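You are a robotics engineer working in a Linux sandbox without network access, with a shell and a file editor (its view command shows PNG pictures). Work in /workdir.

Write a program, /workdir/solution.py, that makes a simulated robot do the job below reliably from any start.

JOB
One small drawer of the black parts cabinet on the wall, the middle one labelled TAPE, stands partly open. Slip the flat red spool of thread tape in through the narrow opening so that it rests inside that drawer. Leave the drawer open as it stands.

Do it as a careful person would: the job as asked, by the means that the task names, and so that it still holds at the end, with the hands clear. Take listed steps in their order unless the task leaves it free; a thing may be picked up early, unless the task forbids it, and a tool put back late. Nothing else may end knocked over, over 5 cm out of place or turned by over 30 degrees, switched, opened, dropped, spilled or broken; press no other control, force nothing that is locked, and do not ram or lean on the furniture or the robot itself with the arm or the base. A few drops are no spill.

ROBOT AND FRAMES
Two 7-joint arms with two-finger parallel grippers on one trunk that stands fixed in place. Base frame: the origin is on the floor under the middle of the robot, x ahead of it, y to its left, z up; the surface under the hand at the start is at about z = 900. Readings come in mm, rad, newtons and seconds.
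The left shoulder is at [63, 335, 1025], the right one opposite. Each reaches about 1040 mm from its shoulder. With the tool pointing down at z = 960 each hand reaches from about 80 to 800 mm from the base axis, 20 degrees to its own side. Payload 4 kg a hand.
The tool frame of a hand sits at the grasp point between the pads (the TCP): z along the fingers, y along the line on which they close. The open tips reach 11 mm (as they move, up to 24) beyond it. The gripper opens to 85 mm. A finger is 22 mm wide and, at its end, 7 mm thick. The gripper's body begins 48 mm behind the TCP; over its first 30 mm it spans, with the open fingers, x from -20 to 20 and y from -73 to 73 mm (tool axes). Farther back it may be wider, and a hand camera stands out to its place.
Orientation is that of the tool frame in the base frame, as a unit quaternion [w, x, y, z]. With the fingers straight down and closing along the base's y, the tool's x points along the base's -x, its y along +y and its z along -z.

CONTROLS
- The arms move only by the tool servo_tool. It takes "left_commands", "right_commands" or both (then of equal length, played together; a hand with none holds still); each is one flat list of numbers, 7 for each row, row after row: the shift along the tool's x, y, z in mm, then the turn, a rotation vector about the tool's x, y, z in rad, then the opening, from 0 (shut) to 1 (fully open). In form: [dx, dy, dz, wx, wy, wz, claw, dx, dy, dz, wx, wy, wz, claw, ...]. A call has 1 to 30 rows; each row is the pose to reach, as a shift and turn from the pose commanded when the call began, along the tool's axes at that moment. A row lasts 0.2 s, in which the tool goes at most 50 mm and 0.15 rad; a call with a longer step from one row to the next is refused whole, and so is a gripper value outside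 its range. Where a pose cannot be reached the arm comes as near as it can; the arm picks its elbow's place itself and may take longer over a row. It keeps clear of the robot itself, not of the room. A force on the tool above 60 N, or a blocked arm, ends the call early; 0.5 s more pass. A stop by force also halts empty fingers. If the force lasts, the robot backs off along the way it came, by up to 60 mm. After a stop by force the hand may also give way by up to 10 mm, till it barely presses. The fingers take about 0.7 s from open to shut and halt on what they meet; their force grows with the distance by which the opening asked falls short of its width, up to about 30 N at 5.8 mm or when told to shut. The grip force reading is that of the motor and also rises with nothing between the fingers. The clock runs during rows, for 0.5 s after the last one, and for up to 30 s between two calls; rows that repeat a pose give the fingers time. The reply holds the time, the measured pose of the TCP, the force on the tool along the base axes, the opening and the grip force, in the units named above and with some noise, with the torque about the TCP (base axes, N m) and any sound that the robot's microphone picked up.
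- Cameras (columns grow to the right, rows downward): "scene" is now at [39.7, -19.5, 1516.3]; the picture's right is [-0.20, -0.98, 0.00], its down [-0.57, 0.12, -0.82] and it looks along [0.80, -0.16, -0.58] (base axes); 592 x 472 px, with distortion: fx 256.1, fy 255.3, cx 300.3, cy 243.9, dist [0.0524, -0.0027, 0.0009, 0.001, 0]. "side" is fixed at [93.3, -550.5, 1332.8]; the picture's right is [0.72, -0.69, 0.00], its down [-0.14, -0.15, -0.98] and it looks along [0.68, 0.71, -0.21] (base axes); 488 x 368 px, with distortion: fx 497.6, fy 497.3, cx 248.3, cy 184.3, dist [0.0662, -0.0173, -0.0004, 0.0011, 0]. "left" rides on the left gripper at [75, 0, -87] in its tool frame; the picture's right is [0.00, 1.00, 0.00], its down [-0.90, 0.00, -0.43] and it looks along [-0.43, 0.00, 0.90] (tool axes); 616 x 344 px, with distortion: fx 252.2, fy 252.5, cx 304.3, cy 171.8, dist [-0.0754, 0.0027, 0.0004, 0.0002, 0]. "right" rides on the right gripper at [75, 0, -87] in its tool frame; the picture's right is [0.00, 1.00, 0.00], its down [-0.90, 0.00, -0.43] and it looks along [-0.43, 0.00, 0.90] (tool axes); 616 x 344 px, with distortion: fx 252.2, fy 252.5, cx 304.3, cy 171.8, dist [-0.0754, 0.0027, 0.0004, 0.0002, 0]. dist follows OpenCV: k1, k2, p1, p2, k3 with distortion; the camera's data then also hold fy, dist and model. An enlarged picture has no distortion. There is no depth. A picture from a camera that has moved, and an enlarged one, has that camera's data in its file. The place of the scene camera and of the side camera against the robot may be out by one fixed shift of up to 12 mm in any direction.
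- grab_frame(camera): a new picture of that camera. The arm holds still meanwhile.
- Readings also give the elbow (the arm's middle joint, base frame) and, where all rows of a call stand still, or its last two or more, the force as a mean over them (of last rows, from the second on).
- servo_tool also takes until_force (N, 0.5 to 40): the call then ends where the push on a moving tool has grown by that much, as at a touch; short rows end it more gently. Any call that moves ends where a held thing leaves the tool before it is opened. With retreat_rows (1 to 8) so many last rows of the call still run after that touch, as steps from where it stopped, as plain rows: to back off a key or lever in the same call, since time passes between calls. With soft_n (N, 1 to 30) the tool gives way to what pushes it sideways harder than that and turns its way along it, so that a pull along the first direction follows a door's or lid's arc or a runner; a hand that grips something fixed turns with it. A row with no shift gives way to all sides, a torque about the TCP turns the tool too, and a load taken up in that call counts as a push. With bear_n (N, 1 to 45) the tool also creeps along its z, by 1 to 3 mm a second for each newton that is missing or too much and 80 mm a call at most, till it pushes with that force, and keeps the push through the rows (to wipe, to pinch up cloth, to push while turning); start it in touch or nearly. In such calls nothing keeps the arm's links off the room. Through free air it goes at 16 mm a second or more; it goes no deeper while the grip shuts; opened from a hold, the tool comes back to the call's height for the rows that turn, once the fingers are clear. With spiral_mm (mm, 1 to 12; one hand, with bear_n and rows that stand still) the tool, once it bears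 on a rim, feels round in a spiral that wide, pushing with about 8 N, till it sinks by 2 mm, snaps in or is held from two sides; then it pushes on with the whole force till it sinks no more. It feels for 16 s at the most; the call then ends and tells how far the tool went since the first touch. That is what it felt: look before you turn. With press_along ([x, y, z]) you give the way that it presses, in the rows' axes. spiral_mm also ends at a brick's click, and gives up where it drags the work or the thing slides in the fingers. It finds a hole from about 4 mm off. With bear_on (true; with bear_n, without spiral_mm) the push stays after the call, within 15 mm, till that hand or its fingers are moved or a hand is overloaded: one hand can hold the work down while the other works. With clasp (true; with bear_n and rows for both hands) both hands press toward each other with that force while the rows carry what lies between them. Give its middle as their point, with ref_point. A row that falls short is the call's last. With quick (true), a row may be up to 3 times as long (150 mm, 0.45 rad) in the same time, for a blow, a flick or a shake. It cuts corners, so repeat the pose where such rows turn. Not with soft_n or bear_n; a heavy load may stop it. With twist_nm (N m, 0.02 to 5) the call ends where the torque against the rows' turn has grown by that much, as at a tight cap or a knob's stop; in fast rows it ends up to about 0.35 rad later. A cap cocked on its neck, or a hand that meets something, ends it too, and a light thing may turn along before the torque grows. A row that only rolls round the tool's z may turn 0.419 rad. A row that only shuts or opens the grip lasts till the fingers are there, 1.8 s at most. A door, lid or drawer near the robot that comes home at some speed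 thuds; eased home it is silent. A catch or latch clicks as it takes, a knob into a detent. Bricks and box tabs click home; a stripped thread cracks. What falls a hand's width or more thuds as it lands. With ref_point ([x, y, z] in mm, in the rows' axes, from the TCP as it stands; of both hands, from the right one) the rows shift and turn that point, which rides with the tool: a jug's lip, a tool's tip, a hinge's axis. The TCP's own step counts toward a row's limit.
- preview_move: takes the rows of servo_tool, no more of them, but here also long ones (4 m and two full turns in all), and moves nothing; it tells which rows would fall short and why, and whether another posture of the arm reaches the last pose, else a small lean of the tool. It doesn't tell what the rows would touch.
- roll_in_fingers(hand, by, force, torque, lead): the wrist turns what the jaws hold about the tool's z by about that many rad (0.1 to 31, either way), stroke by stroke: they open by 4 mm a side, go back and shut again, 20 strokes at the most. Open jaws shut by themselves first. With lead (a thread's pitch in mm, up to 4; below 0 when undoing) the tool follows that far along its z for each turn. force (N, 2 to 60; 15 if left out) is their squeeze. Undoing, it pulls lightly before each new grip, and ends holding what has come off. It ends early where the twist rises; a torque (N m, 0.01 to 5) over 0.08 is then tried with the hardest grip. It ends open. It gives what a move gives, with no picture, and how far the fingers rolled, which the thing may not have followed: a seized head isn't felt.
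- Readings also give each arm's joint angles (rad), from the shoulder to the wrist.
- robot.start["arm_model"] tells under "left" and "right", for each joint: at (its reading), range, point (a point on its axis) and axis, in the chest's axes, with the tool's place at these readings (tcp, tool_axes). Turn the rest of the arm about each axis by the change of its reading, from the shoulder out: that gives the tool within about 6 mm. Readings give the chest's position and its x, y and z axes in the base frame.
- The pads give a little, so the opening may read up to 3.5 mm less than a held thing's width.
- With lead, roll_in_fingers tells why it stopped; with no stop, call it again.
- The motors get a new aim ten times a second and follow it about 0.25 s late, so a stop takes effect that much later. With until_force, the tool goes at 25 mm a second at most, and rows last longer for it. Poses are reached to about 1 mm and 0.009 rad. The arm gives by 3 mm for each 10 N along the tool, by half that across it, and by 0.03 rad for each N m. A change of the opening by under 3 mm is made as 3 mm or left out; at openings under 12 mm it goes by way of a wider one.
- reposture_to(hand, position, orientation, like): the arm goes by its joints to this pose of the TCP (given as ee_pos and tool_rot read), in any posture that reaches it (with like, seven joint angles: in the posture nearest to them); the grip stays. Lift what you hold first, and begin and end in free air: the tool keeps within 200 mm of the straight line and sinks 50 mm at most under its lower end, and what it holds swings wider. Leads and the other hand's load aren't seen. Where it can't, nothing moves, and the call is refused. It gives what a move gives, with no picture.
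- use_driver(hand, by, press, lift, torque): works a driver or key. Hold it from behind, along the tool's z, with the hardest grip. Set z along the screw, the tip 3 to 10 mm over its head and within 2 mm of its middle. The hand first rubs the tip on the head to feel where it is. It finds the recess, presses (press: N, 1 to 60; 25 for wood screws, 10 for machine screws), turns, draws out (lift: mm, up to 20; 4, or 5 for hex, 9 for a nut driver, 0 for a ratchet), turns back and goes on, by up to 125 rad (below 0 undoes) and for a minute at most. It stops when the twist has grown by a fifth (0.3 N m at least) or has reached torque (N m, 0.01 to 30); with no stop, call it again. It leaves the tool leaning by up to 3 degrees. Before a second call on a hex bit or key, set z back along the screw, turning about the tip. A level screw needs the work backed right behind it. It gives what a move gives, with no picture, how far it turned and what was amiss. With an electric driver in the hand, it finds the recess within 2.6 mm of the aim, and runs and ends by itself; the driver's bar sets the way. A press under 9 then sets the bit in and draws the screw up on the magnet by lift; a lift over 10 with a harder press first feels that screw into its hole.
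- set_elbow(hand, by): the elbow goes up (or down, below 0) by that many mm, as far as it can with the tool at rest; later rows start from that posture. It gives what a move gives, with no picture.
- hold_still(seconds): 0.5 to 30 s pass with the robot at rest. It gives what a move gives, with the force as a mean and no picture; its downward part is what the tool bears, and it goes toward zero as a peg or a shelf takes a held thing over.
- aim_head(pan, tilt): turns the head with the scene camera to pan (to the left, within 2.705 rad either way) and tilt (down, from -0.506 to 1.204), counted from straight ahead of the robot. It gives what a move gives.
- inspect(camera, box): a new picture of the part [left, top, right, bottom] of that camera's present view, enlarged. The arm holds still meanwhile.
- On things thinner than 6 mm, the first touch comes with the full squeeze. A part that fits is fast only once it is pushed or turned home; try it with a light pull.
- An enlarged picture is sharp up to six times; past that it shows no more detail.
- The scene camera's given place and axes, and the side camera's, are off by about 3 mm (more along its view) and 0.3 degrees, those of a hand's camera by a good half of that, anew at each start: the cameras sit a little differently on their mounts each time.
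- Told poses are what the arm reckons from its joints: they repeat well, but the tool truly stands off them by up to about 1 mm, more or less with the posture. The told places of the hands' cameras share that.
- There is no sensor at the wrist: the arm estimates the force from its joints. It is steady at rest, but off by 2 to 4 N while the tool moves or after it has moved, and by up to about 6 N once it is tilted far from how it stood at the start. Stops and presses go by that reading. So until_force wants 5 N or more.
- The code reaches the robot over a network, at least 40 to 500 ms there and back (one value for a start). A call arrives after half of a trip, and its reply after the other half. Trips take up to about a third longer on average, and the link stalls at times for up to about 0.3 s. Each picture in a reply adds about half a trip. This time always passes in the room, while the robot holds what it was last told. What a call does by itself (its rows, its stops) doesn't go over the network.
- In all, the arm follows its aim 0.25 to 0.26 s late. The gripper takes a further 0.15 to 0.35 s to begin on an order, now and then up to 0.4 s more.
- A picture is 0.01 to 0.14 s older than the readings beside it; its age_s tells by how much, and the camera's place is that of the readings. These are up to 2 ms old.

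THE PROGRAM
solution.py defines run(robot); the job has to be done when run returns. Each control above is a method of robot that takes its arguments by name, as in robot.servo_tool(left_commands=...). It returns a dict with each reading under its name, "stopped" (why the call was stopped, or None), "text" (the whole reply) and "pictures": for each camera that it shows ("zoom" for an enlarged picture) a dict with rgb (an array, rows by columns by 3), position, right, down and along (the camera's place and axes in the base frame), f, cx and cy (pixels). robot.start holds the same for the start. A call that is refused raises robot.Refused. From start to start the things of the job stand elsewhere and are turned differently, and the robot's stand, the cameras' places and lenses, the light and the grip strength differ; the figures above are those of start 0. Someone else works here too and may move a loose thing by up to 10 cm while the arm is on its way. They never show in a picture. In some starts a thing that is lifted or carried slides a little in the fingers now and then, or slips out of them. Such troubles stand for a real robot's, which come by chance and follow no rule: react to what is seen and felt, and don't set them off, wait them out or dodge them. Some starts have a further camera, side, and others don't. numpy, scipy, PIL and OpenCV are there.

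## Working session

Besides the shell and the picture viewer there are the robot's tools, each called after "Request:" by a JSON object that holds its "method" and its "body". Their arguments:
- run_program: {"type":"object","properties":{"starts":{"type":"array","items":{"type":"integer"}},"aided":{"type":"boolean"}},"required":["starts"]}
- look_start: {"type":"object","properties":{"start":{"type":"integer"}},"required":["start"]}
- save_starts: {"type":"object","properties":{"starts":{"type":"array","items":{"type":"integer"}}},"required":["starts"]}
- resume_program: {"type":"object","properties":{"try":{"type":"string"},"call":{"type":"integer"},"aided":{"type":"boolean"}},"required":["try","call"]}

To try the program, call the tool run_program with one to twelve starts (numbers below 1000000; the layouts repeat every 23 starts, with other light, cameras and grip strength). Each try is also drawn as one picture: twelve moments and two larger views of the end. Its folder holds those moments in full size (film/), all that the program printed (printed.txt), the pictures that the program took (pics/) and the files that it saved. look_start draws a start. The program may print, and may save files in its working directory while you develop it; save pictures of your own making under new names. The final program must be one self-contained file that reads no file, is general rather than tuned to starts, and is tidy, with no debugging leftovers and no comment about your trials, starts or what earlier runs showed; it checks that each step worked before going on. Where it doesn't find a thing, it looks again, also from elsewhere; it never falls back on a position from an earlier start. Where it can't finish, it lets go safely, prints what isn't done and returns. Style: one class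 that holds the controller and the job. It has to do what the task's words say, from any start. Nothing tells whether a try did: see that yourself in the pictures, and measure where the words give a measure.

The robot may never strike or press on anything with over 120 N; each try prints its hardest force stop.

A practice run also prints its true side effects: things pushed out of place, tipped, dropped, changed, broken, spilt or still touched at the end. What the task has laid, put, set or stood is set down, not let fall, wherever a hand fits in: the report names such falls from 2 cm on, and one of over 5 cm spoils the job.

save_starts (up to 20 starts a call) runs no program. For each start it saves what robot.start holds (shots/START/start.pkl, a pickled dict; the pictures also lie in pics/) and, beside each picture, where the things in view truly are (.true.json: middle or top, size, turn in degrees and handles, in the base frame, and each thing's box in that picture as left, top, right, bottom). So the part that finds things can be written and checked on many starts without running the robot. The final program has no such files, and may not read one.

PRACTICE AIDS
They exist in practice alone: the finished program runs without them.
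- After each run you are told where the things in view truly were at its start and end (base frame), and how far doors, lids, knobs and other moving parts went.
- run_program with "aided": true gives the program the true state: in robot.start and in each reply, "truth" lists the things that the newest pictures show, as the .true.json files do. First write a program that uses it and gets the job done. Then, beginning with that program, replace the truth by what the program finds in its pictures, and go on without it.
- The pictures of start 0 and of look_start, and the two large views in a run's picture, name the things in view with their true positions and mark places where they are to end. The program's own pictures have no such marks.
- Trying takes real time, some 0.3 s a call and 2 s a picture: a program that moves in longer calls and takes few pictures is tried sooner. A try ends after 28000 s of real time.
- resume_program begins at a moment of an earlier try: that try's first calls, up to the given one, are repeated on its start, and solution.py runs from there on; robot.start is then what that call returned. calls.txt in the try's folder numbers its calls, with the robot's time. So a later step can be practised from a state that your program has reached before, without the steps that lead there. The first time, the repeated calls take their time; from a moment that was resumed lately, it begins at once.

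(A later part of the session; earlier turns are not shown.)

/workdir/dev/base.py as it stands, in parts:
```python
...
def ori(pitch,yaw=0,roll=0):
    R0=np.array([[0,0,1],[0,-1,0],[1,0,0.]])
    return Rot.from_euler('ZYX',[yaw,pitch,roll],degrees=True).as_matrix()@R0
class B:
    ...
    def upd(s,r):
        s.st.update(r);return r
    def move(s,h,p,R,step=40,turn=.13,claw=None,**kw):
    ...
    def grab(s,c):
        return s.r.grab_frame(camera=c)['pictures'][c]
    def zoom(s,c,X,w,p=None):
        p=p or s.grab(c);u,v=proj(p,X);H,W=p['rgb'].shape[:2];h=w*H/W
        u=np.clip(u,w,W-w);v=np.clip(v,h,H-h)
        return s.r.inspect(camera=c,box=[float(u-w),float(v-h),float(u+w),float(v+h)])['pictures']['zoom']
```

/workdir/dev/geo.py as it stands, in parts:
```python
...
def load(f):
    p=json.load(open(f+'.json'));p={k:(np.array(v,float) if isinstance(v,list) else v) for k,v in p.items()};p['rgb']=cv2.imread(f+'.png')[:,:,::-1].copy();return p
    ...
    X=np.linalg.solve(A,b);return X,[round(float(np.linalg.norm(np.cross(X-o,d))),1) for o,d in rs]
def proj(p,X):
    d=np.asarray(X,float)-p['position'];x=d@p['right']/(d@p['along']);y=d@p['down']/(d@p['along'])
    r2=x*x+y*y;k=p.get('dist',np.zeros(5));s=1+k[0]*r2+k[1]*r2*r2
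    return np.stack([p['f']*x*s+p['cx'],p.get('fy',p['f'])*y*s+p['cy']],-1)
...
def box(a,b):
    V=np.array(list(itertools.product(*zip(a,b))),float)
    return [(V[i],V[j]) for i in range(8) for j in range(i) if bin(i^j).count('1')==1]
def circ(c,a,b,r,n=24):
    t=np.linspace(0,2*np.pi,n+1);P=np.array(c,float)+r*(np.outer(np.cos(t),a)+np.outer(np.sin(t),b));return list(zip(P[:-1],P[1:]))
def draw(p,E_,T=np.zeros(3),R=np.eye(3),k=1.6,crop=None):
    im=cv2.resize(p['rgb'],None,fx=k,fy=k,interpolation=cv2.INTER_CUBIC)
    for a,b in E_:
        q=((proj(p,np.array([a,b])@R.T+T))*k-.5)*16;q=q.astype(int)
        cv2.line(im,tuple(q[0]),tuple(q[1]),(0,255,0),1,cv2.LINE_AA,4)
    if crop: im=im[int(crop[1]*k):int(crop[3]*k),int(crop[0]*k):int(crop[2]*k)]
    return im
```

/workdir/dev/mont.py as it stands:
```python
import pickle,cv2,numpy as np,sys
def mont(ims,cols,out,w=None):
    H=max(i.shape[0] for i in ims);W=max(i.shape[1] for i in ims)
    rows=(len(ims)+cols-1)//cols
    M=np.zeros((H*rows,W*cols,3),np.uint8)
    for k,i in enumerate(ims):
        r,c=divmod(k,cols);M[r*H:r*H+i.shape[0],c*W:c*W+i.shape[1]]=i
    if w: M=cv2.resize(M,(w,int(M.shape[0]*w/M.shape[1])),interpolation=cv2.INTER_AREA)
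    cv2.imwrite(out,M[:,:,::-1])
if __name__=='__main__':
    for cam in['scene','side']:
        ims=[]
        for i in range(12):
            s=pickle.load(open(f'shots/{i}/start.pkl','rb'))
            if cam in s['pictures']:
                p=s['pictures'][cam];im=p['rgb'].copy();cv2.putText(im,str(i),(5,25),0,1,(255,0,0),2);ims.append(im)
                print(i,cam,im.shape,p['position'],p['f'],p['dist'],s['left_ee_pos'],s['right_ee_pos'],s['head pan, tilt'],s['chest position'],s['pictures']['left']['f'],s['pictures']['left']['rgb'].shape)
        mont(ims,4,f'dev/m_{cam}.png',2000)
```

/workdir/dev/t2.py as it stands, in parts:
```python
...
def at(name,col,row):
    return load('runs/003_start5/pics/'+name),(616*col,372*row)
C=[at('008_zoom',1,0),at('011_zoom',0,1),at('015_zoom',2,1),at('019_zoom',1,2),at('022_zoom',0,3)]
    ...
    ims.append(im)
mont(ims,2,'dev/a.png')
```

Request:
{"method": "run_program", "body": {"starts": [5], "aided": true}}

```text
start 5: the program ran to its end; ended at 49 s after 41 calls; force stops 0; side effects: none; picture: runs/004_start5/film.png
truly, at the start (base frame, mm): thread tape spool middle [774.0, 1.0, 907.0], turned 103.0 degrees; tape drawer tray top [903.0, -46.0, 1095.0], turned -90.0 degrees; scrubbing brush middle [560.0, -147.0, 942.0], turned -87.0 degrees
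truly, at the end (base frame, mm): thread tape spool middle [774.0, 1.0, 907.0], turned 103.0 degrees; tape drawer tray top [903.0, -46.0, 1095.0], turned -90.0 degrees; sponge middle [715.0, -110.0, 916.0]; scrubbing brush middle [560.0, -147.0, 942.0], turned -87.0 degrees; toothbrush middle [635.0, -180.0, 908.0], turned -86.0 degrees; sink stopper middle [725.0, -215.0, 913.0], turned -90.0 degrees; tape drawer middle [910.0, -46.0, 1107.0], slid to 95.0 (shut 0.0, open 115.0); spare aerator middle [974.0, -156.0, 1171.0], turned -90.0 degrees; compression nut middle [974.0, -156.0, 1100.0], turned -90.0 degrees; compression nut middle [980.0, -214.0, 1100.0], turned -70.0 degrees; copper end cap middle [974.0, -156.0, 1030.0], turned -90.0 degrees; aerators drawer middle [1005.0, -186.0, 1179.0], slid to 0.0 (shut 0.0, open 115.0); nuts drawer middle [1005.0, -186.0, 1107.0], slid to 0.0 (shut 0.0, open 115.0); copper end cap middle [980.0, -214.0, 1030.0], turned -90.0 degrees; copper elbow middle [971.0, -71.0, 1031.0], turned 130.0 degrees; o-rings drawer middle [1005.0, -46.0, 1179.0], slid to 0.0 (shut 0.0, open 115.0)
truly, parts that move: tape drawer slides from 0 (shut) to 115 (open) mm: 95 at the start, 95 to 95 on the way, 95 at the end; aerators drawer slides from 0 (shut) to 115 (open) mm: 0 at the start, 0 to 0 on the way, 0 at the end; nuts drawer slides from 0 (shut) to 115 (open) mm: 0 at the start, 0 to 0 on the way, 0 at the end; o-rings drawer slides from 0 (shut) to 115 (open) mm: 0 at the start, 0 to 0 on the way, 0 at the end; caps drawer slides from 0 (shut) to 115 (open) mm: 0 at the start, 0 to 0 on the way, 0 at the end
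left at [ 329.1  280.6 1280.6] err 1.2 0.002 None [0.227, -0.016, 0.051, 1.108, -0.002, 2.047, 2.965] [55.0, 337.1, 1446.0] [-0.2, 0.5, -1.4] 85.2
right at [ 449.9 -149.7 1259.7] err 0.4 0.005 None [0.567, 0.099, 0.007, 1.124, 0.182, 1.621, 1.051] [98.0, -311.8, 1444.0] [-2.5, 2.8, 0.3] 85.2
right at [ 549.7 -150.1 1260.2] err 0.4 0.005 None [0.468, -0.056, -0.023, 1.585, 0.342, 0.791, -0.456] [41.0, -344.9, 1445.0] [-2.3, 2.5, -0.7] 85.2
right at [ 679.9 -171.  1200.2] err 1.0 0.006 None [0.236, 0.33, -0.3, 2.044, 2.484, 0.953, -2.611] [191.9, -304.2, 1422.9] [-3.0, 1.1, 0.8] 85.2
left at [ 338.8  273.4 1277.3] err 318.2 1.768 None [0.222, 0.016, 0.058, 1.089, -0.033, 2.049, 2.916] [67.9, 333.9, 1444.8] [-1.1, -0.2, -1.5] 85.2
right at [ 680.  -169.5 1159.6] err 0.6 0.004 None [0.335, 0.41, -0.185, 2.103, 2.553, 1.061, -2.077] [219.2, -279.9, 1410.9] [-3.7, 1.6, 1.3] 85.2
right at [ 680.  -169.7 1160. ] err 0.3 0.003 None [0.335, 0.41, -0.185, 2.101, 2.552, 1.061, -2.079] [219.2, -279.9, 1410.9] [-3.7, 1.5, 1.2] 54.4
right at [ 680.1 -170.8 1159.4] err 1.0 0.007 None [0.188, 0.424, -0.363, 2.101, 2.557, 1.087, -2.848] [229.1, -303.0, 1409.0] [-3.5, 0.6, 0.5] 54.4
right at [ 680.6 -170.  1160.1] err 0.6 0.007 None [-0.326, 0.787, -1.246, 2.079, 2.574, 1.449, -3.061] [335.0, -433.2, 1326.0] [-2.5, 2.2, -1.2] 54.4
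right at [ 680.3 -169.9 1159.6] err 0.5 0.005 None [-0.344, 0.81, -1.278, 2.084, 2.59, 1.456, -3.032] [340.0, -440.9, 1318.9] [-3.0, 1.6, -0.1] 85.2
right at [ 679.3 -169.6 1160.6] err 1.0 0.004 None [0.024, 0.476, -0.604, 2.093, 2.532, 1.169, -1.075] [250.1, -331.9, 1400.0] [-3.3, 0.2, -0.6] 64.3
```

```bash
cd /workdir; cat > dev/t3.py <<'E'
from geo import *
from mont import mont
import pickle
from scipy.spatial.transform import Rotation as Rot
def grip(op):
    w=op/2; y=55-(42.7-w); zz=np.sqrt(66.57**2-y*y); tip=11+zz-37.5
    E_=[]
    for s in(1,-1):
        E_+=box((-11,s*w,tip-37.5),(11,s*(w+7.5),tip))
        E_+=circ((-19.5,s*(y+13.2),tip-51),[0,1,0],[0,0,1],6)+circ((19.5,s*(y+13.2),tip-51),[0,1,0],[0,0,1],6)
    E_+=circ((0,0,-108),[1,0,0],[0,1,0],37.5)+circ((0,0,-138),[1,0,0],[0,1,0],37.5)
    E_+=box((-55,-21,-118),(-32,21,-76))
    return E_
o=pickle.load(open('runs/004_start5/out.pkl','rb'))
ims=[]
for (p,R),op,z,z2 in o:
    z2=dict(z2);z2['position']=z2['position']+[0,0,0]
    ims.append(draw(z2,grip(op),p,R,k=1.3))
mont(ims,3,'dev/a.png')
exec(open('dev/base.py').read().split('class B')[0].replace('def proj','def proj0'))
ims=[draw(load('runs/003_start5/pics/'+n),grip(op),np.array(p),ori(0,0,r),k=1.6,crop=(0,0,450,170)) for n,op,p,r in(('028_zoom',85.2,[649.8,-120.3,1150.3],0),('031_zoom',54.4,[650.4,-120.7,1150.9],-20),('038_zoom',54.4,[650.3,-119.8,1149.5],70))]
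mont(ims,2,'dev/b.png')
E
python3 dev/t3.py
```

```text
(no output)
```

View /workdir/dev/a.png

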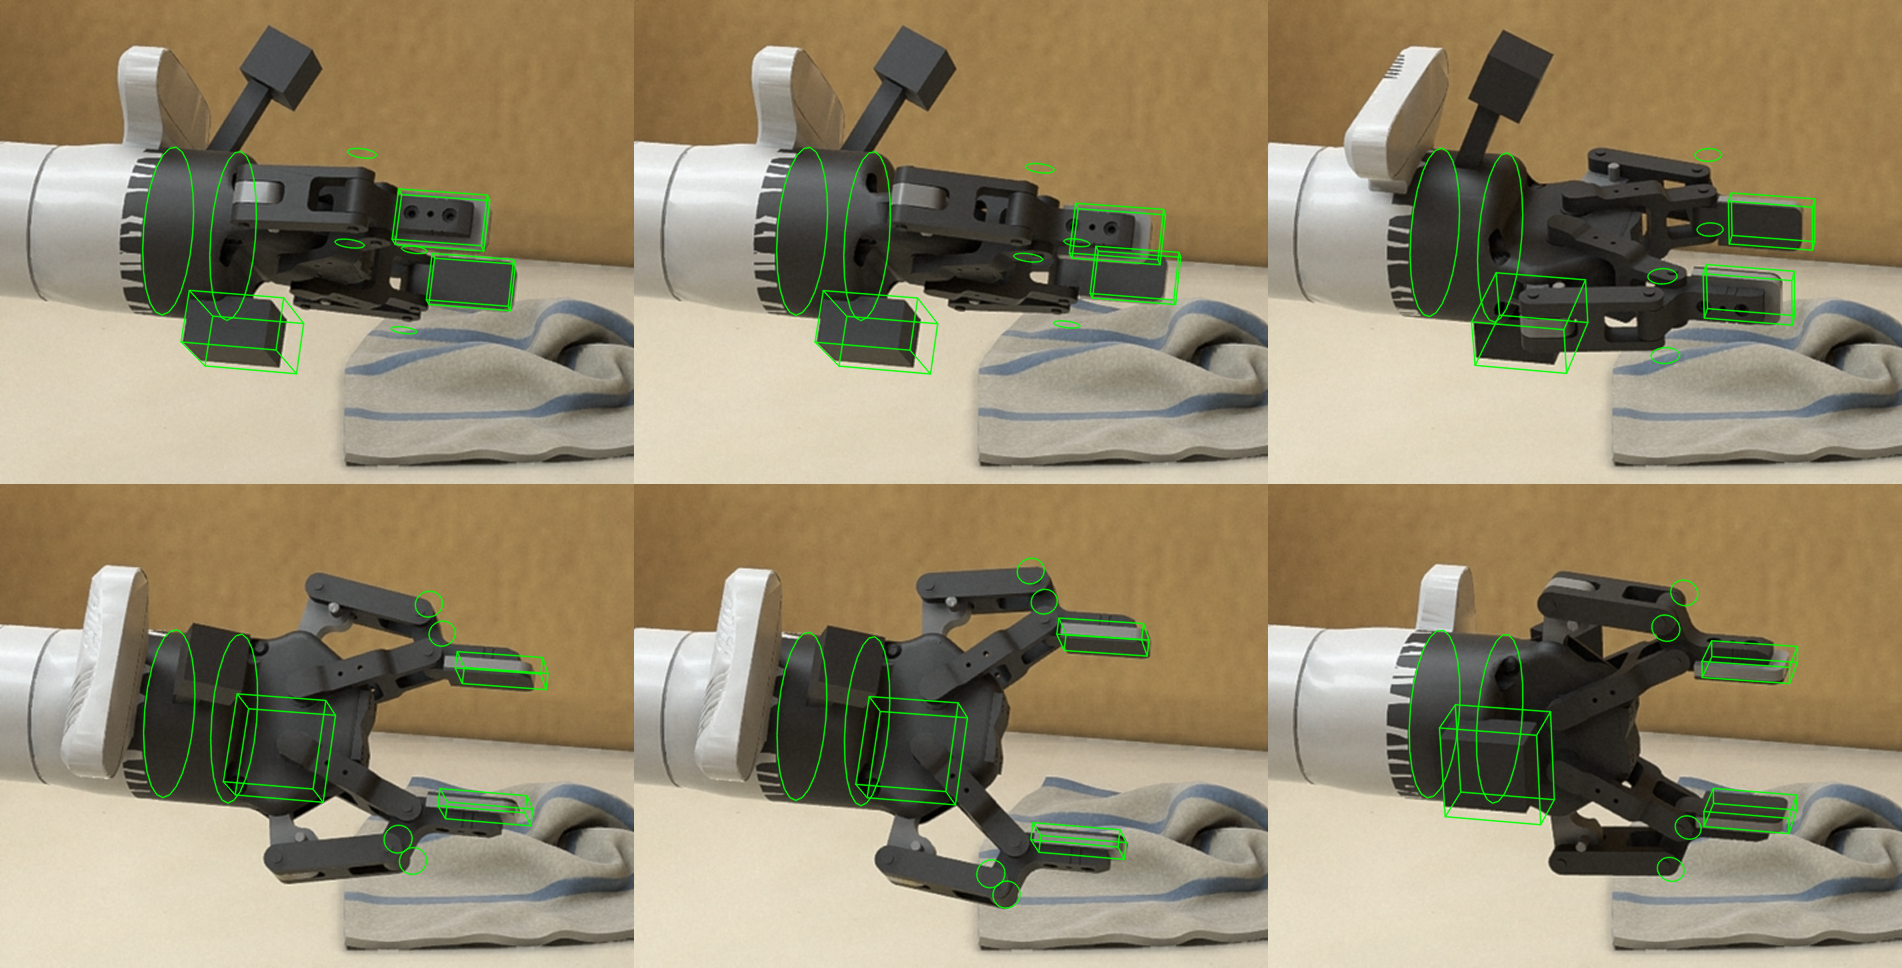

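View /workdir/dev/b.png

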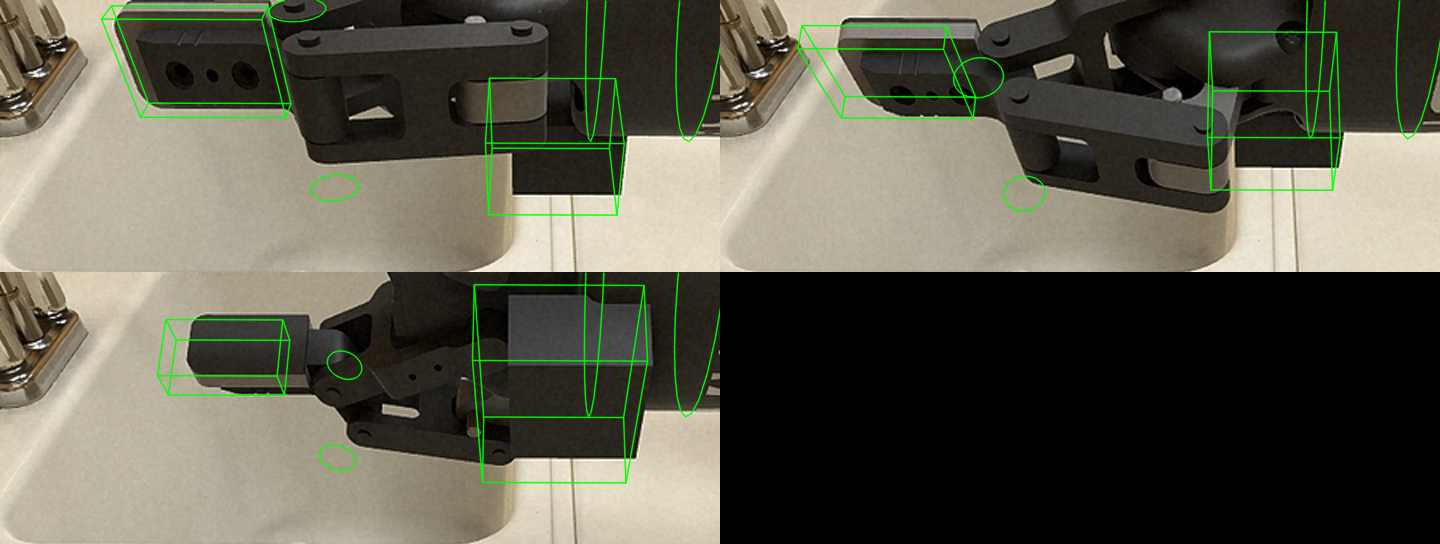

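```bash
cd /workdir; cat > dev/coll.py <<'E'
import numpy as np
from scipy.spatial.transform import Rotation as Rot
from scipy.spatial import ConvexHull
import itertools
def tipz(op):
    y=op/2-5.0; return 11+np.sqrt(57.15**2-y*y)-43.05
def bx(a,b): return np.array(list(itertools.product(*zip(a,b))),float)
def link(a,b,r,hw):
    t=np.linspace(0,2*np.pi,8,endpoint=False)
    return np.array([[x,c[0]+r*np.cos(u),c[1]+r*np.sin(u)] for x in(-hw,hw) for c in(a,b) for u in t])
def cyl(r,z0,z1,n=20):
    t=np.linspace(0,2*np.pi,n,endpoint=False);return np.array([[r*np.cos(u),r*np.sin(u),z] for z in(z0,z1) for u in t])
def parts(op):
    w=op/2;tip=tipz(op);ang=np.arcsin(37.6/57.15)-np.arcsin((w-5)/57.15)
    de=(30.6+31.5*np.cos(ang)+4.1*np.sin(ang),-83.5+31.5*np.sin(ang)-4.1*np.cos(ang))
    F={'pad':bx((-11,w,tip-37.5),(11,w+7.5,tip)),'back':bx((-7.5,w+7,tip-45),(7.5,w+13,tip-7)),'inner':link((12.7,-77),(w+7.7,tip-45),6.5,19.5),
       'fol':link((w+7.7,tip-45),(w+25.5,tip-51),6.5,13.5),'coup':link((w+25.5,tip-51),de,6.5,15),'drv':link((30.6,-83.5),de,7,12)}
    P={}
    for k,v in F.items():P[k+'R']=v;P[k+'L']=v*[1,-1,1]
    P['palm']=np.vstack([cyl(37.5,-138,-103),bx((-17,-25,-63),(17,25,-70)),bx((-17,-42,-76),(17,42,-90))])
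    P['ubox']=bx((-51,-18.5,-121),(-30,18.5,-84))
    P['wrist']=np.vstack([cyl(38,-140,-150),cyl(42,-200,-300)])
    P['cam']=Rot.from_euler('y',-25.5,degrees=True).apply(bx((-14,-14,-28),(14,14,0)))+[75,0,-87]
    P['vis']=bx((30,-47,-162),(82,47,-135))
    return P
def samp(V,d=2.5):
    h=ConvexHull(V);E=set()
    for i,s in enumerate(h.simplices):
        for j,n in enumerate(h.neighbors[i]):
            if h.equations[i,:3]@h.equations[n,:3]<.9999: E.add(tuple(sorted(np.delete(s,j))))
    return np.vstack([np.linspace(V[a],V[b],int(np.linalg.norm(V[a]-V[b])/d)+2) for a,b in E]),np.unique(h.equations.round(6),axis=0)
def knob(x,y,z): return cyl(12,0,10,12)[:,[2,0,1]]+[x,y,z]
def env(out=95):
    f=30-out
    Ev={'front':bx((f-.5,-67,-4),(f+3,67,61.5)),'floor':bx((f,-65,-3),(f+168,65,0)),'sl':bx((f,62,0),(f+168,65,36)),'sr':bx((f,-65,0),(f+168,-62,36)),'back':bx((f+165,-65,0),(f+168,65,55)),
    'upper':bx((30,-215,63),(200,215,142)),'cl':bx((30,67,-80),(200,215,142)),'cr':bx((30,-215,-80),(200,-67,142)),'kU':knob(6,0,98.5),'kT':knob(f-24,0,26.5),'kR':knob(6,-140,26.5),'kL':knob(6,140,26.5)}
    return {k:samp(v) for k,v in Ev.items()}
_G={}
def G(op):
    if op not in _G:_G[op]={k:samp(v) for k,v in parts(op).items()}
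    return _G[op]
ENV=env()
def clear(p,R,op,extra=None,E=ENV):
    out={}
    g=dict(G(op));
    if extra:g.update(extra)
    EL={e:(Q[np.abs(Q-p).max(1)<170]-p)@R for e,(Q,H) in E.items()}
    for k,(P,Hk) in g.items():
        W=P@R.T+p
        for e,(Q,H) in E.items():
            d=(W@H[:,:3].T+H[:,3]).max(1).min()
            if d<45 and len(EL[e]): d=min(d,(EL[e]@Hk[:,:3].T+Hk[:,3]).max(1).min())
            out[k,e]=d
    return out
def ori(pitch,yaw=0,roll=0):
    return Rot.from_euler('ZYX',[yaw,pitch,roll],degrees=True).as_matrix()@np.array([[0,0,1],[0,-1,0],[1,0,0.]])
def held(g,back=3,gap=1.5):
    R=ori(g);c=np.array([-11,0,tipz(54)])+R.T@[-back*0+0,0,7.5-gap]+R.T@[back,0,0]
    return c,R.T
E
cat > dev/t4.py <<'E'
from coll import *
from scipy.optimize import minimize
import sys
np.set_printoptions(precision=1,suppress=True)
for T in([953,4,1095],[953,-46,1095],[903,4,1095],[853,-46,1095]):
  for g in(55,):
    T=np.array(T,float);c,Rs=held(g);sp={'spool':samp(cyl(27,-7.5,7.5)@Rs.T+c)}
    def pose(x):R=ori(*x[3:]);return x[:3]-R@c,R
    def con(x):
        p,R=pose(x);cl=clear(p,R,60,sp);cl['spool','floor']+=4
        v=np.minimum(np.array(list(cl.values())),30)-4
        return np.r_[v,727-np.linalg.norm(p+T-309.5*R[:,2]-[62,-335,1025])]
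    for x0 in([20,0,40,30,20,0],[20,-20,40,25,45,-15]):
        r=minimize(lambda x:x[2],x0,constraints={'type':'ineq','fun':con},method='SLSQP',options={'eps':.3,'maxiter':25,'ftol':.02})
        p,R=pose(r.x);cl=clear(p,R,60,sp)
        print(T,g,c,r.x,round(con(r.x).min(),1),round(con(r.x)[-1],1),{k:round(float(v),1) for k,v in cl.items() if v<6},'tilt',round(np.degrees(np.arccos((R@Rs)[2,2]))),flush=True)
E
time python3 dev/t4.py
```

```text
[ 953.    4. 1095.] 55 [-5.1  0.  17.5] [15.6 -5.8 40.8 27.3 19.5  7.8] -1.3 -0.8 {('innerR', 'front'): 4.1, ('innerR', 'sr'): 4.7, ('innerL', 'front'): 3.5, ('coupL', 'front'): 5.9, ('palm', 'front'): 3.4, ('spool', 'upper'): 2.7} tilt 28
[ 953.    4. 1095.] 55 [-5.1  0.  17.5] [ 20. -20.  40.  25.  45. -15.] -27.4 -27.4 {('padR', 'upper'): -7.9, ('padR', 'cr'): 2.0, ('backR', 'upper'): -8.3, ('backR', 'cr'): -1.1, ('innerR', 'upper'): -0.0, ('innerR', 'cr'): 1.5, ('folR', 'upper'): -9.1, ('folR', 'cr'): -9.1, ('folL', 'front'): 1.0, ('coupR', 'upper'): -9.3, ('coupR', 'cr'): -9.0, ('coupL', 'front'): -6.3, ('drvL', 'front'): 3.1, ('palm', 'front'): -2.8, ('spool', 'upper'): 2.5} tilt 32
[ 953.  -46. 1095.] 55 [-5.1  0.  17.5] [17.8 -3.1 36.5 30.2 17.7  6.7] -0.1 -0.0 {('innerR', 'front'): 4.7, ('innerR', 'sr'): 5.4, ('innerL', 'front'): 3.9, ('palm', 'front'): 4.0} tilt 25
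[ 953.  -46. 1095.] 55 [-5.1  0.  17.5] [ 20. -20.  40.  25.  45. -15.] -21.6 -21.6 {('padR', 'upper'): -7.9, ('padR', 'cr'): 2.0, ('backR', 'upper'): -8.3, ('backR', 'cr'): -1.1, ('innerR', 'upper'): -0.0, ('innerR', 'cr'): 1.5, ('folR', 'upper'): -9.1, ('folR', 'cr'): -9.1, ('folL', 'front'): 1.0, ('coupR', 'upper'): -9.3, ('coupR', 'cr'): -9.0, ('coupL', 'front'): -6.3, ('drvL', 'front'): 3.1, ('palm', 'front'): -2.8, ('spool', 'upper'): 2.5} tilt 32
[ 903.    4. 1095.] 55 [-5.1  0.  17.5] [16.6 -2.1 27.1 37.  20.   6.2] -0.0 0.0 {('innerR', 'sr'): 4.0, ('innerL', 'front'): 4.0, ('folR', 'sr'): 4.0, ('coupR', 'sr'): 4.0, ('coupL', 'front'): 4.3, ('palm', 'front'): 5.2, ('ubox', 'front'): 5.2} tilt 19
[ 903.    4. 1095.] 55 [-5.1  0.  17.5] [ 20. -20.  40.  25.  45. -15.] -13.3 18.9 {('padR', 'upper'): -7.9, ('padR', 'cr'): 2.0, ('backR', 'upper'): -8.3, ('backR', 'cr'): -1.1, ('innerR', 'upper'): -0.0, ('innerR', 'cr'): 1.5, ('folR', 'upper'): -9.1, ('folR', 'cr'): -9.1, ('folL', 'front'): 1.0, ('coupR', 'upper'): -9.3, ('coupR', 'cr'): -9.0, ('coupL', 'front'): -6.3, ('drvL', 'front'): 3.1, ('palm', 'front'): -2.8, ('spool', 'upper'): 2.5} tilt 32
[ 853.  -46. 1095.] 55 [-5.1  0.  17.5] [ 9.2  6.5 15.8 49.4 18.3  3.5] -0.0 -0.0 {('innerL', 'front'): 5.5, ('folR', 'sr'): 4.3, ('coupR', 'sr'): 4.0, ('coupL', 'front'): 4.0, ('spool', 'floor'): 5.5} tilt 6
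[ 853.  -46. 1095.] 55 [-5.1  0.  17.5] [ 20. -20.  40.  25.  45. -15.] -13.3 71.2 {('padR', 'upper'): -7.9, ('padR', 'cr'): 2.0, ('backR', 'upper'): -8.3, ('backR', 'cr'): -1.1, ('innerR', 'upper'): -0.0, ('innerR', 'cr'): 1.5, ('folR', 'upper'): -9.1, ('folR', 'cr'): -9.1, ('folL', 'front'): 1.0, ('coupR', 'upper'): -9.3, ('coupR', 'cr'): -9.0, ('coupL', 'front'): -6.3, ('drvL', 'front'): 3.1, ('palm', 'front'): -2.8, ('spool', 'upper'): 2.5} tilt 32
real	0m11.887s
user	0m21.651s
sys	0m0.048s
```

```bash
cd /workdir; cat > dev/t4.py <<'E'
import os;os.environ['OPENBLAS_NUM_THREADS']='1';os.environ['OMP_NUM_THREADS']='1'
from coll import *
from scipy.optimize import minimize
import sys
np.set_printoptions(precision=1,suppress=True,linewidth=200)
M=3.5
for T in eval(sys.argv[1]):
  for g in(45,60,75,90):
    T=np.array(T,float);c,Rs=held(g,back={45:1,60:2,75:3,90:4}[g]);sp={'spool':samp(cyl(27,-7.5,7.5)@Rs.T+c)}
    def pose(x):R=ori(*x[3:]);return x[:3]-R@c,R
    def con(x):
        p,R=pose(x);v=[]
        for d in(0,8,16,28):
            cl=clear(p-d*R[:,2],R,60,sp);cl['spool','floor']+=M
            v+=list(cl.values())
        v=np.minimum(np.array(v),30)-M
        return np.r_[v,731-np.linalg.norm(p+T-309.5*R[:,2]-[62,-335,1025])]
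    x0=np.array([0,0,50,28,20,5.])
    act=con(x0)<26.4;act|=con(np.array([20,0,20,40,20,5.]))<26.4;act[-1]=True
    r=minimize(lambda x:x[2]+.15*x[0],x0,constraints={'type':'ineq','fun':lambda x:con(x)[act]},method='SLSQP',options={'eps':.2,'maxiter':40,'ftol':.01})
    p,R=pose(r.x);cl=clear(p,R,60,sp)
    print(T,g,c,r.x,round(con(r.x).min(),1),'gap',round(cl['spool','floor'],1),[k[0]+'/'+k[1] for k,v in cl.items() if v<M+1],'tilt',round(np.degrees(np.arccos((R@Rs)[2,2]))),flush=True)
E
(python3 dev/t4.py "[[953,4,1095],[953,-46,1095],[853,4,1095]]" > dev/o1 & python3 dev/t4.py "[[903,4,1095],[903,-46,1095],[853,-46,1095]]" > dev/o2; wait); cat dev/o1 dev/o2
```

```text
[ 953.    4. 1095.] 45 [-6.1  0.  17.2] [-1040.1 -1171.1   -61.7  9452.6  -424.2 -7716.4] -183.9 gap 1081.2 [] tilt 43
[ 953.    4. 1095.] 60 [-6.3  0.  16.5] [-1.3 -0.8 44.7 30.3 19.9 10. ] -0.0 gap 24.5 ['innerR/front', 'innerL/front'] tilt 30
[ 953.    4. 1095.] 75 [-6.5  0.  15.7] [ -2.4 -15.6  43.4  31.5  20.5  10.9] -0.0 gap 19.3 ['backR/sr', 'innerR/front', 'innerL/front'] tilt 44
[ 953.    4. 1095.] 90 [-7.   0.  14.7] [ -2.6 -14.8  42.8  31.2  23.3  12.7] -0.0 gap 15.9 ['backR/sr', 'innerR/front', 'innerL/front'] tilt 59
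[ 953.  -46. 1095.] 45 [-6.1  0.  17.2] [-2.8 -0.6 41.2 34.1 20.3 11.7] -0.0 gap 27.4 ['innerR/front', 'innerL/front'] tilt 14
[ 953.  -46. 1095.] 60 [-6.3  0.  16.5] [ 0.7 -0.4 39.4 33.5 18.7 10.4] -0.0 gap 20.4 ['innerR/front', 'innerL/front'] tilt 27
[ 953.  -46. 1095.] 75 [-6.5  0.  15.7] [-3.8 -0.4 41.  34.  20.2 11.3] -0.0 gap 17.6 ['innerR/front', 'innerL/front'] tilt 41
[ 953.  -46. 1095.] 90 [-7.   0.  14.7] [ -1.9 -13.2  38.9  34.3  20.2  11.6] -0.0 gap 12.5 ['backR/sr', 'innerR/front', 'innerL/front'] tilt 56
[ 853.    4. 1095.] 45 [-6.1  0.  17.2] [-8.1 -0.5 23.7 49.3 22.6 16.3] -0.0 gap 10.9 ['innerL/front', 'folR/sr', 'coupR/sr'] tilt 12
[ 853.    4. 1095.] 60 [-6.3  0.  16.5] [-1.1  1.5 20.7 48.  15.7  9.9] -0.0 gap 7.3 ['innerL/front', 'folR/sr', 'coupR/sr'] tilt 13
[ 853.    4. 1095.] 75 [-6.5  0.  15.7] [-6.6  0.2 23.2 48.9 20.7 13.7] -0.0 gap 4.3 ['innerL/front', 'folR/sr', 'coupR/sr', 'spool/floor'] tilt 27
[ 853.    4. 1095.] 90 [-7.   0.  14.7] [-5.8  0.2 23.4 48.7 20.9 13.1] -0.0 gap 0.0 ['innerL/front', 'folR/sr', 'coupR/sr', 'spool/floor'] tilt 41
[ 903.    4. 1095.] 45 [-6.1  0.  17.2] [-1093.9  -334.7 -1097.3   104.5   355.8  1404.1] -0.5 gap 1067.8 [] tilt 57
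[ 903.    4. 1095.] 60 [-6.3  0.  16.5] [-0.6 -6.9 30.3 40.3 18.4 12. ] -0.0 gap 13.7 ['innerR/front', 'innerR/sr', 'innerL/front'] tilt 21
[ 903.    4. 1095.] 75 [-6.5  0.  15.7] [ -0.5 -23.   31.2  41.1  16.3  13.6] -6.4 gap 9.7 ['padR/sr', 'backR/sr', 'innerR/front', 'innerR/sr'] tilt 34
[ 903.    4. 1095.] 90 [-7.   0.  14.7] [-2.1 -4.3 30.2 40.2 22.  14.2] -0.0 gap 4.7 ['innerR/front', 'innerR/sr', 'innerL/front', 'folR/sr', 'coupR/sr'] tilt 50
[ 903.  -46. 1095.] 45 [-6.1  0.  17.2] [-6.1 -3.9 28.8 43.8 25.  17.6] -0.0 gap 15.6 ['innerR/front', 'innerR/sr', 'innerL/front', 'folR/sr', 'coupR/sr'] tilt 13
[ 903.  -46. 1095.] 60 [-6.3  0.  16.5] [ 0.3 -0.5 25.6 43.1 16.7 11.3] -0.0 gap 10.1 ['innerR/front', 'innerL/front', 'folR/sr', 'coupR/sr'] tilt 18
[ 903.  -46. 1095.] 75 [-6.5  0.  15.7] [-5.8 -0.6 29.1 43.7 21.7 15.1] -0.0 gap 8.4 ['innerR/front', 'innerL/front', 'folR/sr', 'coupR/sr'] tilt 32
[ 903.  -46. 1095.] 90 [-7.   0.  14.7] [-4.2  0.4 27.6 43.4 20.6 13.7] -0.0 gap 2.9 ['innerR/front', 'innerL/front', 'folR/sr', 'coupR/sr', 'spool/floor'] tilt 47
[ 853.  -46. 1095.] 45 [-6.1  0.  17.2] [-8.8 -0.5 20.5 52.6 21.4 15.3] -0.0 gap 7.3 ['innerL/front', 'folR/sr', 'coupR/sr'] tilt 13
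[ 853.  -46. 1095.] 60 [-6.3  0.  16.5] [-2.4  2.5 17.1 51.5 14.9  8. ] -0.0 gap 5.2 ['innerL/front', 'folR/sr', 'coupR/sr'] tilt 10
[ 853.  -46. 1095.] 75 [-6.5  0.  15.7] [-7.6 -1.  19.9 52.3 19.7 12.2] -0.0 gap 2.4 ['innerL/front', 'folR/sr', 'coupR/sr', 'spool/floor'] tilt 23
[ 853.  -46. 1095.] 90 [-7.   0.  14.7] [-12.1  -2.7  22.3  52.8  18.9  14.6] -0.0 gap 0.0 ['innerR/front', 'innerL/front', 'coupR/sr', 'spool/floor'] tilt 37
```

```bash
cd /workdir; cat > dev/e4.py <<'E'
def truth(r,n):
    return [t for t in r['truth'] if t['name']==n]
def run(robot):
    b=B(robot);s=robot.start
    T=np.array(truth(s,'tape drawer tray')[0]['top']);S=np.array(truth(s,'thread tape spool')[0]['centre']);S[2]=907.5
    X={953:[-2,-.4,41,33.5,20.2,11.3],903:[-3,-.6,28.5,43,19,13.5],853:[-4,0,22,48,18,12]}[int(T[0])]
    p,R=b.pose('left');r=b.move('left',[330,280,1280],R)
    b.move('right',[450,-150,1260],ori(70,0,-90))
    b.move('right',[550,-100,1200],ori(55,10,0))
    g=75 if T[0]>950 or T[0]<860 else 60
    c=np.array([-6.5,0,15.7]) if g==75 else np.array([-6.3,0,16.5]);R=ori(g,0)
    b.move('right',S-R@c+[0,0,90],R,claw=68/85);b.grab('right')
    b.move('right',S-R@c+[0,0,25],R);b.grab('right')
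    b.move('right',S-R@c,R,step=6);b.grab('right')
    r=b.move('right',S-R@c,R,claw=45/85);b.upd(robot.hold_still(seconds=1));print(b.st['right_opening'],b.st['right_grasp_force']);b.grab('right');b.zoom('side',S+[0,0,20],45)
    b.move('right',S-R@c+[0,0,130],R);print(truth(robot.grab_frame(camera='right'),'thread tape spool'))
    R=ori(*X[3:]);P=T+X[:3]-R@c
    b.move('right',P-R[:,2]*30+[-110,0,80],R)
    b.move('right',P-R[:,2]*30+[-15,0,35],R);b.grab('right')
    b.move('right',P-R[:,2]*25,R,step=8,until_force=8);b.grab('right')
    r=b.move('right',P,R,step=4,until_force=8);print(r['text'][-300:]);print(truth(robot.grab_frame(camera='right'),'thread tape spool'));b.zoom('side',T+[-30,0,50],70)
    r=b.move('right',P,R,claw=61/85);r=b.upd(robot.hold_still(seconds=1));print(r['text'][-100:]);print(truth(robot.grab_frame(camera='right'),'thread tape spool'));b.zoom('side',T+[-30,0,50],70)
    b.move('right',P-R[:,2]*25,R,step=6,until_force=8)
    b.move('right',P-R[:,2]*30+[-15,0,35],R,step=10);b.grab('right')
    b.move('right',P-R[:,2]*30+[-110,0,80],R);b.grab('right')
E
cat dev/base.py dev/e4.py > solution.py
```

```text
(no output)
```

Request:
{"method": "run_program", "body": {"starts": [6,5], "aided": true}}

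```text
start 6: the program ran to its end; ended at 47 s after 35 calls; force stops 0; side effects: none; picture: runs/005_start6/film.png
truly, at the start (base frame, mm): thread tape spool middle [653.0, -2.0, 907.0], turned -137.0 degrees; tape drawer tray top [953.0, -46.0, 1095.0], turned -90.0 degrees; scrubbing brush middle [610.0, -147.0, 942.0], turned -87.0 degrees
truly, at the end (base frame, mm): thread tape spool middle [970.0, -44.0, 1102.0], turned 174.0 degrees; tape drawer tray top [953.0, -46.0, 1095.0], turned -90.0 degrees; tape drawer middle [960.0, -46.0, 1107.0], slid to 95.0 (shut 0.0, open 115.0); tiny o-ring middle [1024.0, -16.0, 1167.0], turned -90.0 degrees; medium o-ring middle [1030.0, -74.0, 1167.0], turned -90.0 degrees; spare aerator middle [1024.0, -156.0, 1171.0], turned -90.0 degrees; o-rings drawer middle [1055.0, -46.0, 1179.0], slid to 0.0 (shut 0.0, open 115.0); masking tape middle [1065.0, -100.0, 1245.0], turned -90.0 degrees; compression nut middle [1024.0, -156.0, 1100.0], turned -90.0 degrees; large o-ring middle [1076.0, -42.0, 1167.0], turned -90.0 degrees; aerators drawer middle [1055.0, -186.0, 1179.0], slid to 0.0 (shut 0.0, open 115.0); new washer middle [1024.0, 124.0, 1168.0], turned -90.0 degrees; washers drawer middle [1055.0, 94.0, 1179.0], slid to 0.0 (shut 0.0, open 115.0); copper elbow middle [1021.0, -71.0, 1031.0], turned 130.0 degrees; kitchen roll middle [1065.0, 70.0, 1348.0], turned -90.0 degrees; compression nut middle [1030.0, -214.0, 1100.0], turned -70.0 degrees
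truly, parts that move: tape drawer slides from 0 (shut) to 115 (open) mm: 95 at the start, 95 to 95 on the way, 95 at the end; top left unit drawer slides from 0 (shut) to 495 (open) mm: 0 at the start, 0 to 0 on the way, 0 at the end; elbows drawer slides from 0 (shut) to 115 (open) mm: 0 at the start, 0 to 0 on the way, 0 at the end; seats drawer slides from 0 (shut) to 115 (open) mm: 0 at the start, 0 to 0 on the way, 0 at the end; soap dispenser pump slides from 0 (shut) to 13 (open) mm: -0 at the start, -0 to -0 on the way, -0 at the end; second left unit drawer slides from 0 (shut) to 495 (open) mm: 0 at the start, 0 to 0 on the way, 0 at the end; screws drawer slides from 0 (shut) to 115 (open) mm: -0 at the start, -0 to -0 on the way, -0 at the end; o-rings drawer slides from 0 (shut) to 115 (open) mm: 0 at the start, 0 to 0 on the way, 0 at the end
 [655.8  -2.  924.2] err 0.6 0.008 None [0.606, 0.819, 0.091, 1.038, 0.082, 1.058, -0.586] [316.1, -159.1, 1311.8] [-0.1, -0.8, -0.1] 68.4
right at [654.7  -1.9 924.2] err 0.5 0.005 None [0.606, 0.824, 0.089, 1.028, 0.082, 1.072, -0.581] [317.1, -158.9, 1310.1] [0.1, -0.5, -0.5] 54.0
54.0 25.4
right at [ 655.4   -1.6 1054.7] err 0.6 0.005 None [0.595, 0.789, 0.089, 0.677, 0.073, 1.454, -0.538] [310.9, -166.9, 1321.0] [-0.1, -0.3, -0.4] 54.0
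[{'name': 'thread tape spool', 'centre': [653.0, -2.0, 1038.0], 'size': [54.0, 54.0, 15.0], 'yaw': -137.0, 'tilt': 0, 'foot_top_z': [1030.0, 1045.0]}]
right at [ 809.7  -60.4 1246.5] err 1.1 0.003 None [0.33, 0.571, -0.023, 0.878, 0.005, 0.71, -0.192] [277.1, -262.0, 1378.9] [0.0, -1.9, -1.5] 54.0
right at [ 903.5  -59.4 1201. ] err 0.7 0.003 None [0.284, 0.878, -0.038, 0.443, -0.024, 0.836, -0.131] [372.0, -243.9, 1294.1] [0.0, 0.6, -2.1] 54.0
right at [ 923.2  -58.1 1164.5] err 0.8 0.006 None [0.278, 0.937, -0.042, 0.44, -0.03, 0.778, -0.119] [387.0, -243.0, 1274.1] [0.2, -0.5, -1.1] 54.0
right at [ 941.8  -51.2 1150. ] err 0.7 0.004 None [0.281, 1.045, -0.038, 0.255, -0.035, 0.855, -0.122] [411.1, -234.2, 1236.0] [0.5, -0.5, -1.5] 54.0
_joint angles: [0.281, 1.045, -0.038, 0.255, -0.035, 0.855, -0.122]
right_elbow: [411.1, -234.2, 1236.0]
right joints allow a turn about the tool's z of: [2.967, -3.142]
chest position: [0.1, 0.0, 1024.8]
chest axes: [[1.0, 0.0, 0.0], [0.0, 1.0, 0.0], [0.0, 0.0, 1.0]]
head pan, tilt: [-0.138, 0.475]
[{'name': 'thread tape spool', 'centre': [951.0, -47.0, 1136.0], 'size': [54.0, 54.0, 15.0], 'yaw': -119.0, 'tilt': 42, 'foot_top_z': [1106.0, 1166.0]}]
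right at [ 942.5  -50.4 1148.9] err 1.2 0.007 None [0.281, 1.063, -0.04, 0.215, -0.035, 0.881, -0.11] [414.9, -233.0, 1228.8] [0.0, -0.8, -0.9] 60.8
4.8]
chest axes: [[1.0, 0.0, 0.0], [0.0, 1.0, 0.0], [0.0, 0.0, 1.0]]
head pan, tilt: [-0.138, 0.475]
[{'name': 'thread tape spool', 'centre': [970.0, -44.0, 1102.0], 'size': [54.0, 54.0, 15.0], 'yaw': 174.0, 'tilt': 0, 'foot_top_z': [1094.0, 1109.0]}]
right at [ 923.1  -58.5 1164.3] err 0.7 0.006 None [0.274, 0.934, -0.045, 0.447, -0.033, 0.775, -0.12] [387.2, -244.0, 1275.1] [0.9, -1.1, -0.9] 60.8
right at [ 904.2  -59.6 1201.6] err 0.2 0.004 None [0.284, 0.885, -0.037, 0.424, -0.024, 0.85, -0.131] [373.8, -243.9, 1291.2] [0.3, -0.9, -0.3] 60.8
right at [ 808.7  -59.9 1247.1] err 0.7 0.004 None [0.335, 0.567, -0.016, 0.881, 0.009, 0.709, -0.194] [275.0, -261.1, 1380.0] [-0.1, -1.5, -1.3] 60.8

start 5: the program ran to its end; ended at 49 s after 35 calls; force stops 0; side effects: none; picture: runs/005_start5/film.png
truly, at the start (base frame, mm): thread tape spool middle [774.0, 1.0, 907.0], turned 103.0 degrees; tape drawer tray top [903.0, -46.0, 1095.0], turned -90.0 degrees; scrubbing brush middle [560.0, -147.0, 942.0], turned -87.0 degrees
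truly, at the end (base frame, mm): thread tape spool middle [903.0, -43.0, 1102.0], turned 111.0 degrees; tape drawer tray top [903.0, -46.0, 1095.0], turned -90.0 degrees; tape drawer middle [910.0, -46.0, 1107.0], slid to 95.0 (shut 0.0, open 115.0); tiny o-ring middle [974.0, -16.0, 1167.0], turned -90.0 degrees; medium o-ring middle [980.0, -74.0, 1167.0], turned -90.0 degrees; spare aerator middle [974.0, -156.0, 1171.0], turned -90.0 degrees; o-rings drawer middle [1005.0, -46.0, 1179.0], slid to 0.0 (shut 0.0, open 115.0); masking tape middle [1015.0, -100.0, 1245.0], turned -90.0 degrees; compression nut middle [974.0, -156.0, 1100.0], turned -90.0 degrees; large o-ring middle [1026.0, -42.0, 1167.0], turned -90.0 degrees; aerators drawer middle [1005.0, -186.0, 1179.0], slid to 0.0 (shut 0.0, open 115.0); spare screw middle [980.0, 66.0, 1100.0], turned -40.0 degrees; new washer middle [974.0, 124.0, 1168.0], turned -90.0 degrees; washers drawer middle [1005.0, 94.0, 1179.0], slid to 0.0 (shut 0.0, open 115.0); compression nut middle [980.0, -214.0, 1100.0], turned -70.0 degrees; kitchen roll middle [1015.0, 70.0, 1348.0], turned -90.0 degrees
truly, parts that move: tape drawer slides from 0 (shut) to 115 (open) mm: 95 at the start, 95 to 95 on the way, 95 at the end; elbows drawer slides from 0 (shut) to 115 (open) mm: 0 at the start, 0 to 0 on the way, 0 at the end; seats drawer slides from 0 (shut) to 115 (open) mm: 0 at the start, 0 to 0 on the way, 0 at the end; screws drawer slides from 0 (shut) to 115 (open) mm: 0 at the start, 0 to 0 on the way, 0 at the end; o-rings drawer slides from 0 (shut) to 115 (open) mm: 0 at the start, 0 to 0 on the way, 0 at the end; soap dispenser pump slides from 0 (shut) to 13 (open) mm: -0 at the start, -0 to -0 on the way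, -0 at the end; caps drawer slides from 0 (shut) to 115 (open) mm: 0 at the start, 0 to 0 on the way, 0 at the end; washers drawer slides from 0 (shut) to 115 (open) mm: 0 at the start, 0 to 0 on the way, 0 at the end
 -0.8] 68.4
right at [771.1   1.4 924.6] err 0.5 0.003 None [0.602, 0.949, 0.183, 0.874, 0.138, 0.869, -0.593] [346.1, -140.1, 1269.1] [-2.0, 1.5, 0.8] 68.4
right at [771.6   1.1 925.1] err 0.4 0.003 None [0.602, 0.949, 0.183, 0.874, 0.138, 0.871, -0.593] [345.9, -141.0, 1269.2] [-1.8, 1.4, 1.0] 53.2
53.2 39.6
right at [ 771.2    0.7 1054.4] err 0.6 0.008 None [0.572, 0.932, 0.168, 0.487, 0.117, 1.272, -0.51] [346.9, -151.0, 1275.0] [-1.6, 0.2, -0.8] 53.2
[{'name': 'thread tape spool', 'centre': [774.0, 0.0, 1037.0], 'size': [54.0, 54.0, 15.0], 'yaw': 103.0, 'tilt': 1, 'foot_top_z': [1029.0, 1045.0]}]
right at [ 763.5  -57.9 1239.1] err 1.4 0.008 None [0.401, 0.555, 0.044, 0.796, 0.01, 0.974, -0.288] [266.1, -247.9, 1381.9] [-2.1, 2.7, 0.1] 53.2
right at [ 856.8  -57.5 1195.4] err 0.9 0.006 None [0.332, 0.86, 0.026, 0.367, -0.031, 1.091, -0.223] [362.9, -232.1, 1299.1] [-2.0, 1.1, 0.4] 53.2
right at [ 875.9  -56.2 1156.2] err 0.4 0.006 None [0.323, 0.895, 0.023, 0.421, -0.035, 1.0, -0.213] [373.1, -231.0, 1288.0] [-3.4, 1.8, 0.3] 53.2
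right at [ 893.3  -51.2 1139.5] err 0.7 0.009 None [0.323, 1.011, 0.03, 0.223, -0.035, 1.093, -0.215] [400.1, -221.8, 1248.1] [-2.3, 1.2, 0.3] 53.2
ght_joint angles: [0.323, 1.011, 0.03, 0.223, -0.035, 1.093, -0.215]
right_elbow: [400.1, -221.8, 1248.1]
right joints allow a turn about the tool's z of: [2.793, -3.316]
chest position: [0.0, 0.1, 1024.8]
chest axes: [[1.0, 0.0, 0.0], [0.0, 1.0, 0.0], [0.0, 0.0, 1.0]]
head pan, tilt: [0.106, 0.468]
[{'name': 'thread tape spool', 'centre': [900.0, -48.0, 1123.0], 'size': [54.0, 54.0, 15.0], 'yaw': 112.0, 'tilt': 18, 'foot_top_z': [1105.0, 1141.0]}]
right at [ 892.9  -50.1 1139.3] err 0.5 0.01 None [0.325, 1.007, 0.031, 0.234, -0.035, 1.084, -0.229] [398.7, -222.2, 1250.1] [-1.7, 1.0, -0.4] 61.9
24.8]
chest axes: [[1.0, 0.0, 0.0], [0.0, 1.0, 0.0], [0.0, 0.0, 1.0]]
head pan, tilt: [0.106, 0.468]
[{'name': 'thread tape spool', 'centre': [903.0, -43.0, 1102.0], 'size': [54.0, 54.0, 15.0], 'yaw': 111.0, 'tilt': 0, 'foot_top_z': [1094.0, 1109.0]}]
right at [ 875.5  -57.6 1156.7] err 1.2 0.003 None [0.319, 0.901, 0.019, 0.405, -0.037, 1.016, -0.213] [374.9, -230.9, 1285.9] [-1.5, 1.5, -1.4] 61.9
right at [ 856.7  -57.5 1194. ] err 0.9 0.003 None [0.33, 0.862, 0.024, 0.365, -0.031, 1.093, -0.223] [364.0, -231.9, 1299.2] [-3.5, 1.1, 0.0] 61.9
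right at [ 761.9  -57.9 1239.6] err 0.4 0.008 None [0.403, 0.545, 0.042, 0.817, 0.017, 0.956, -0.281] [263.2, -249.0, 1385.0] [-2.1, 1.8, -1.4] 61.9
```

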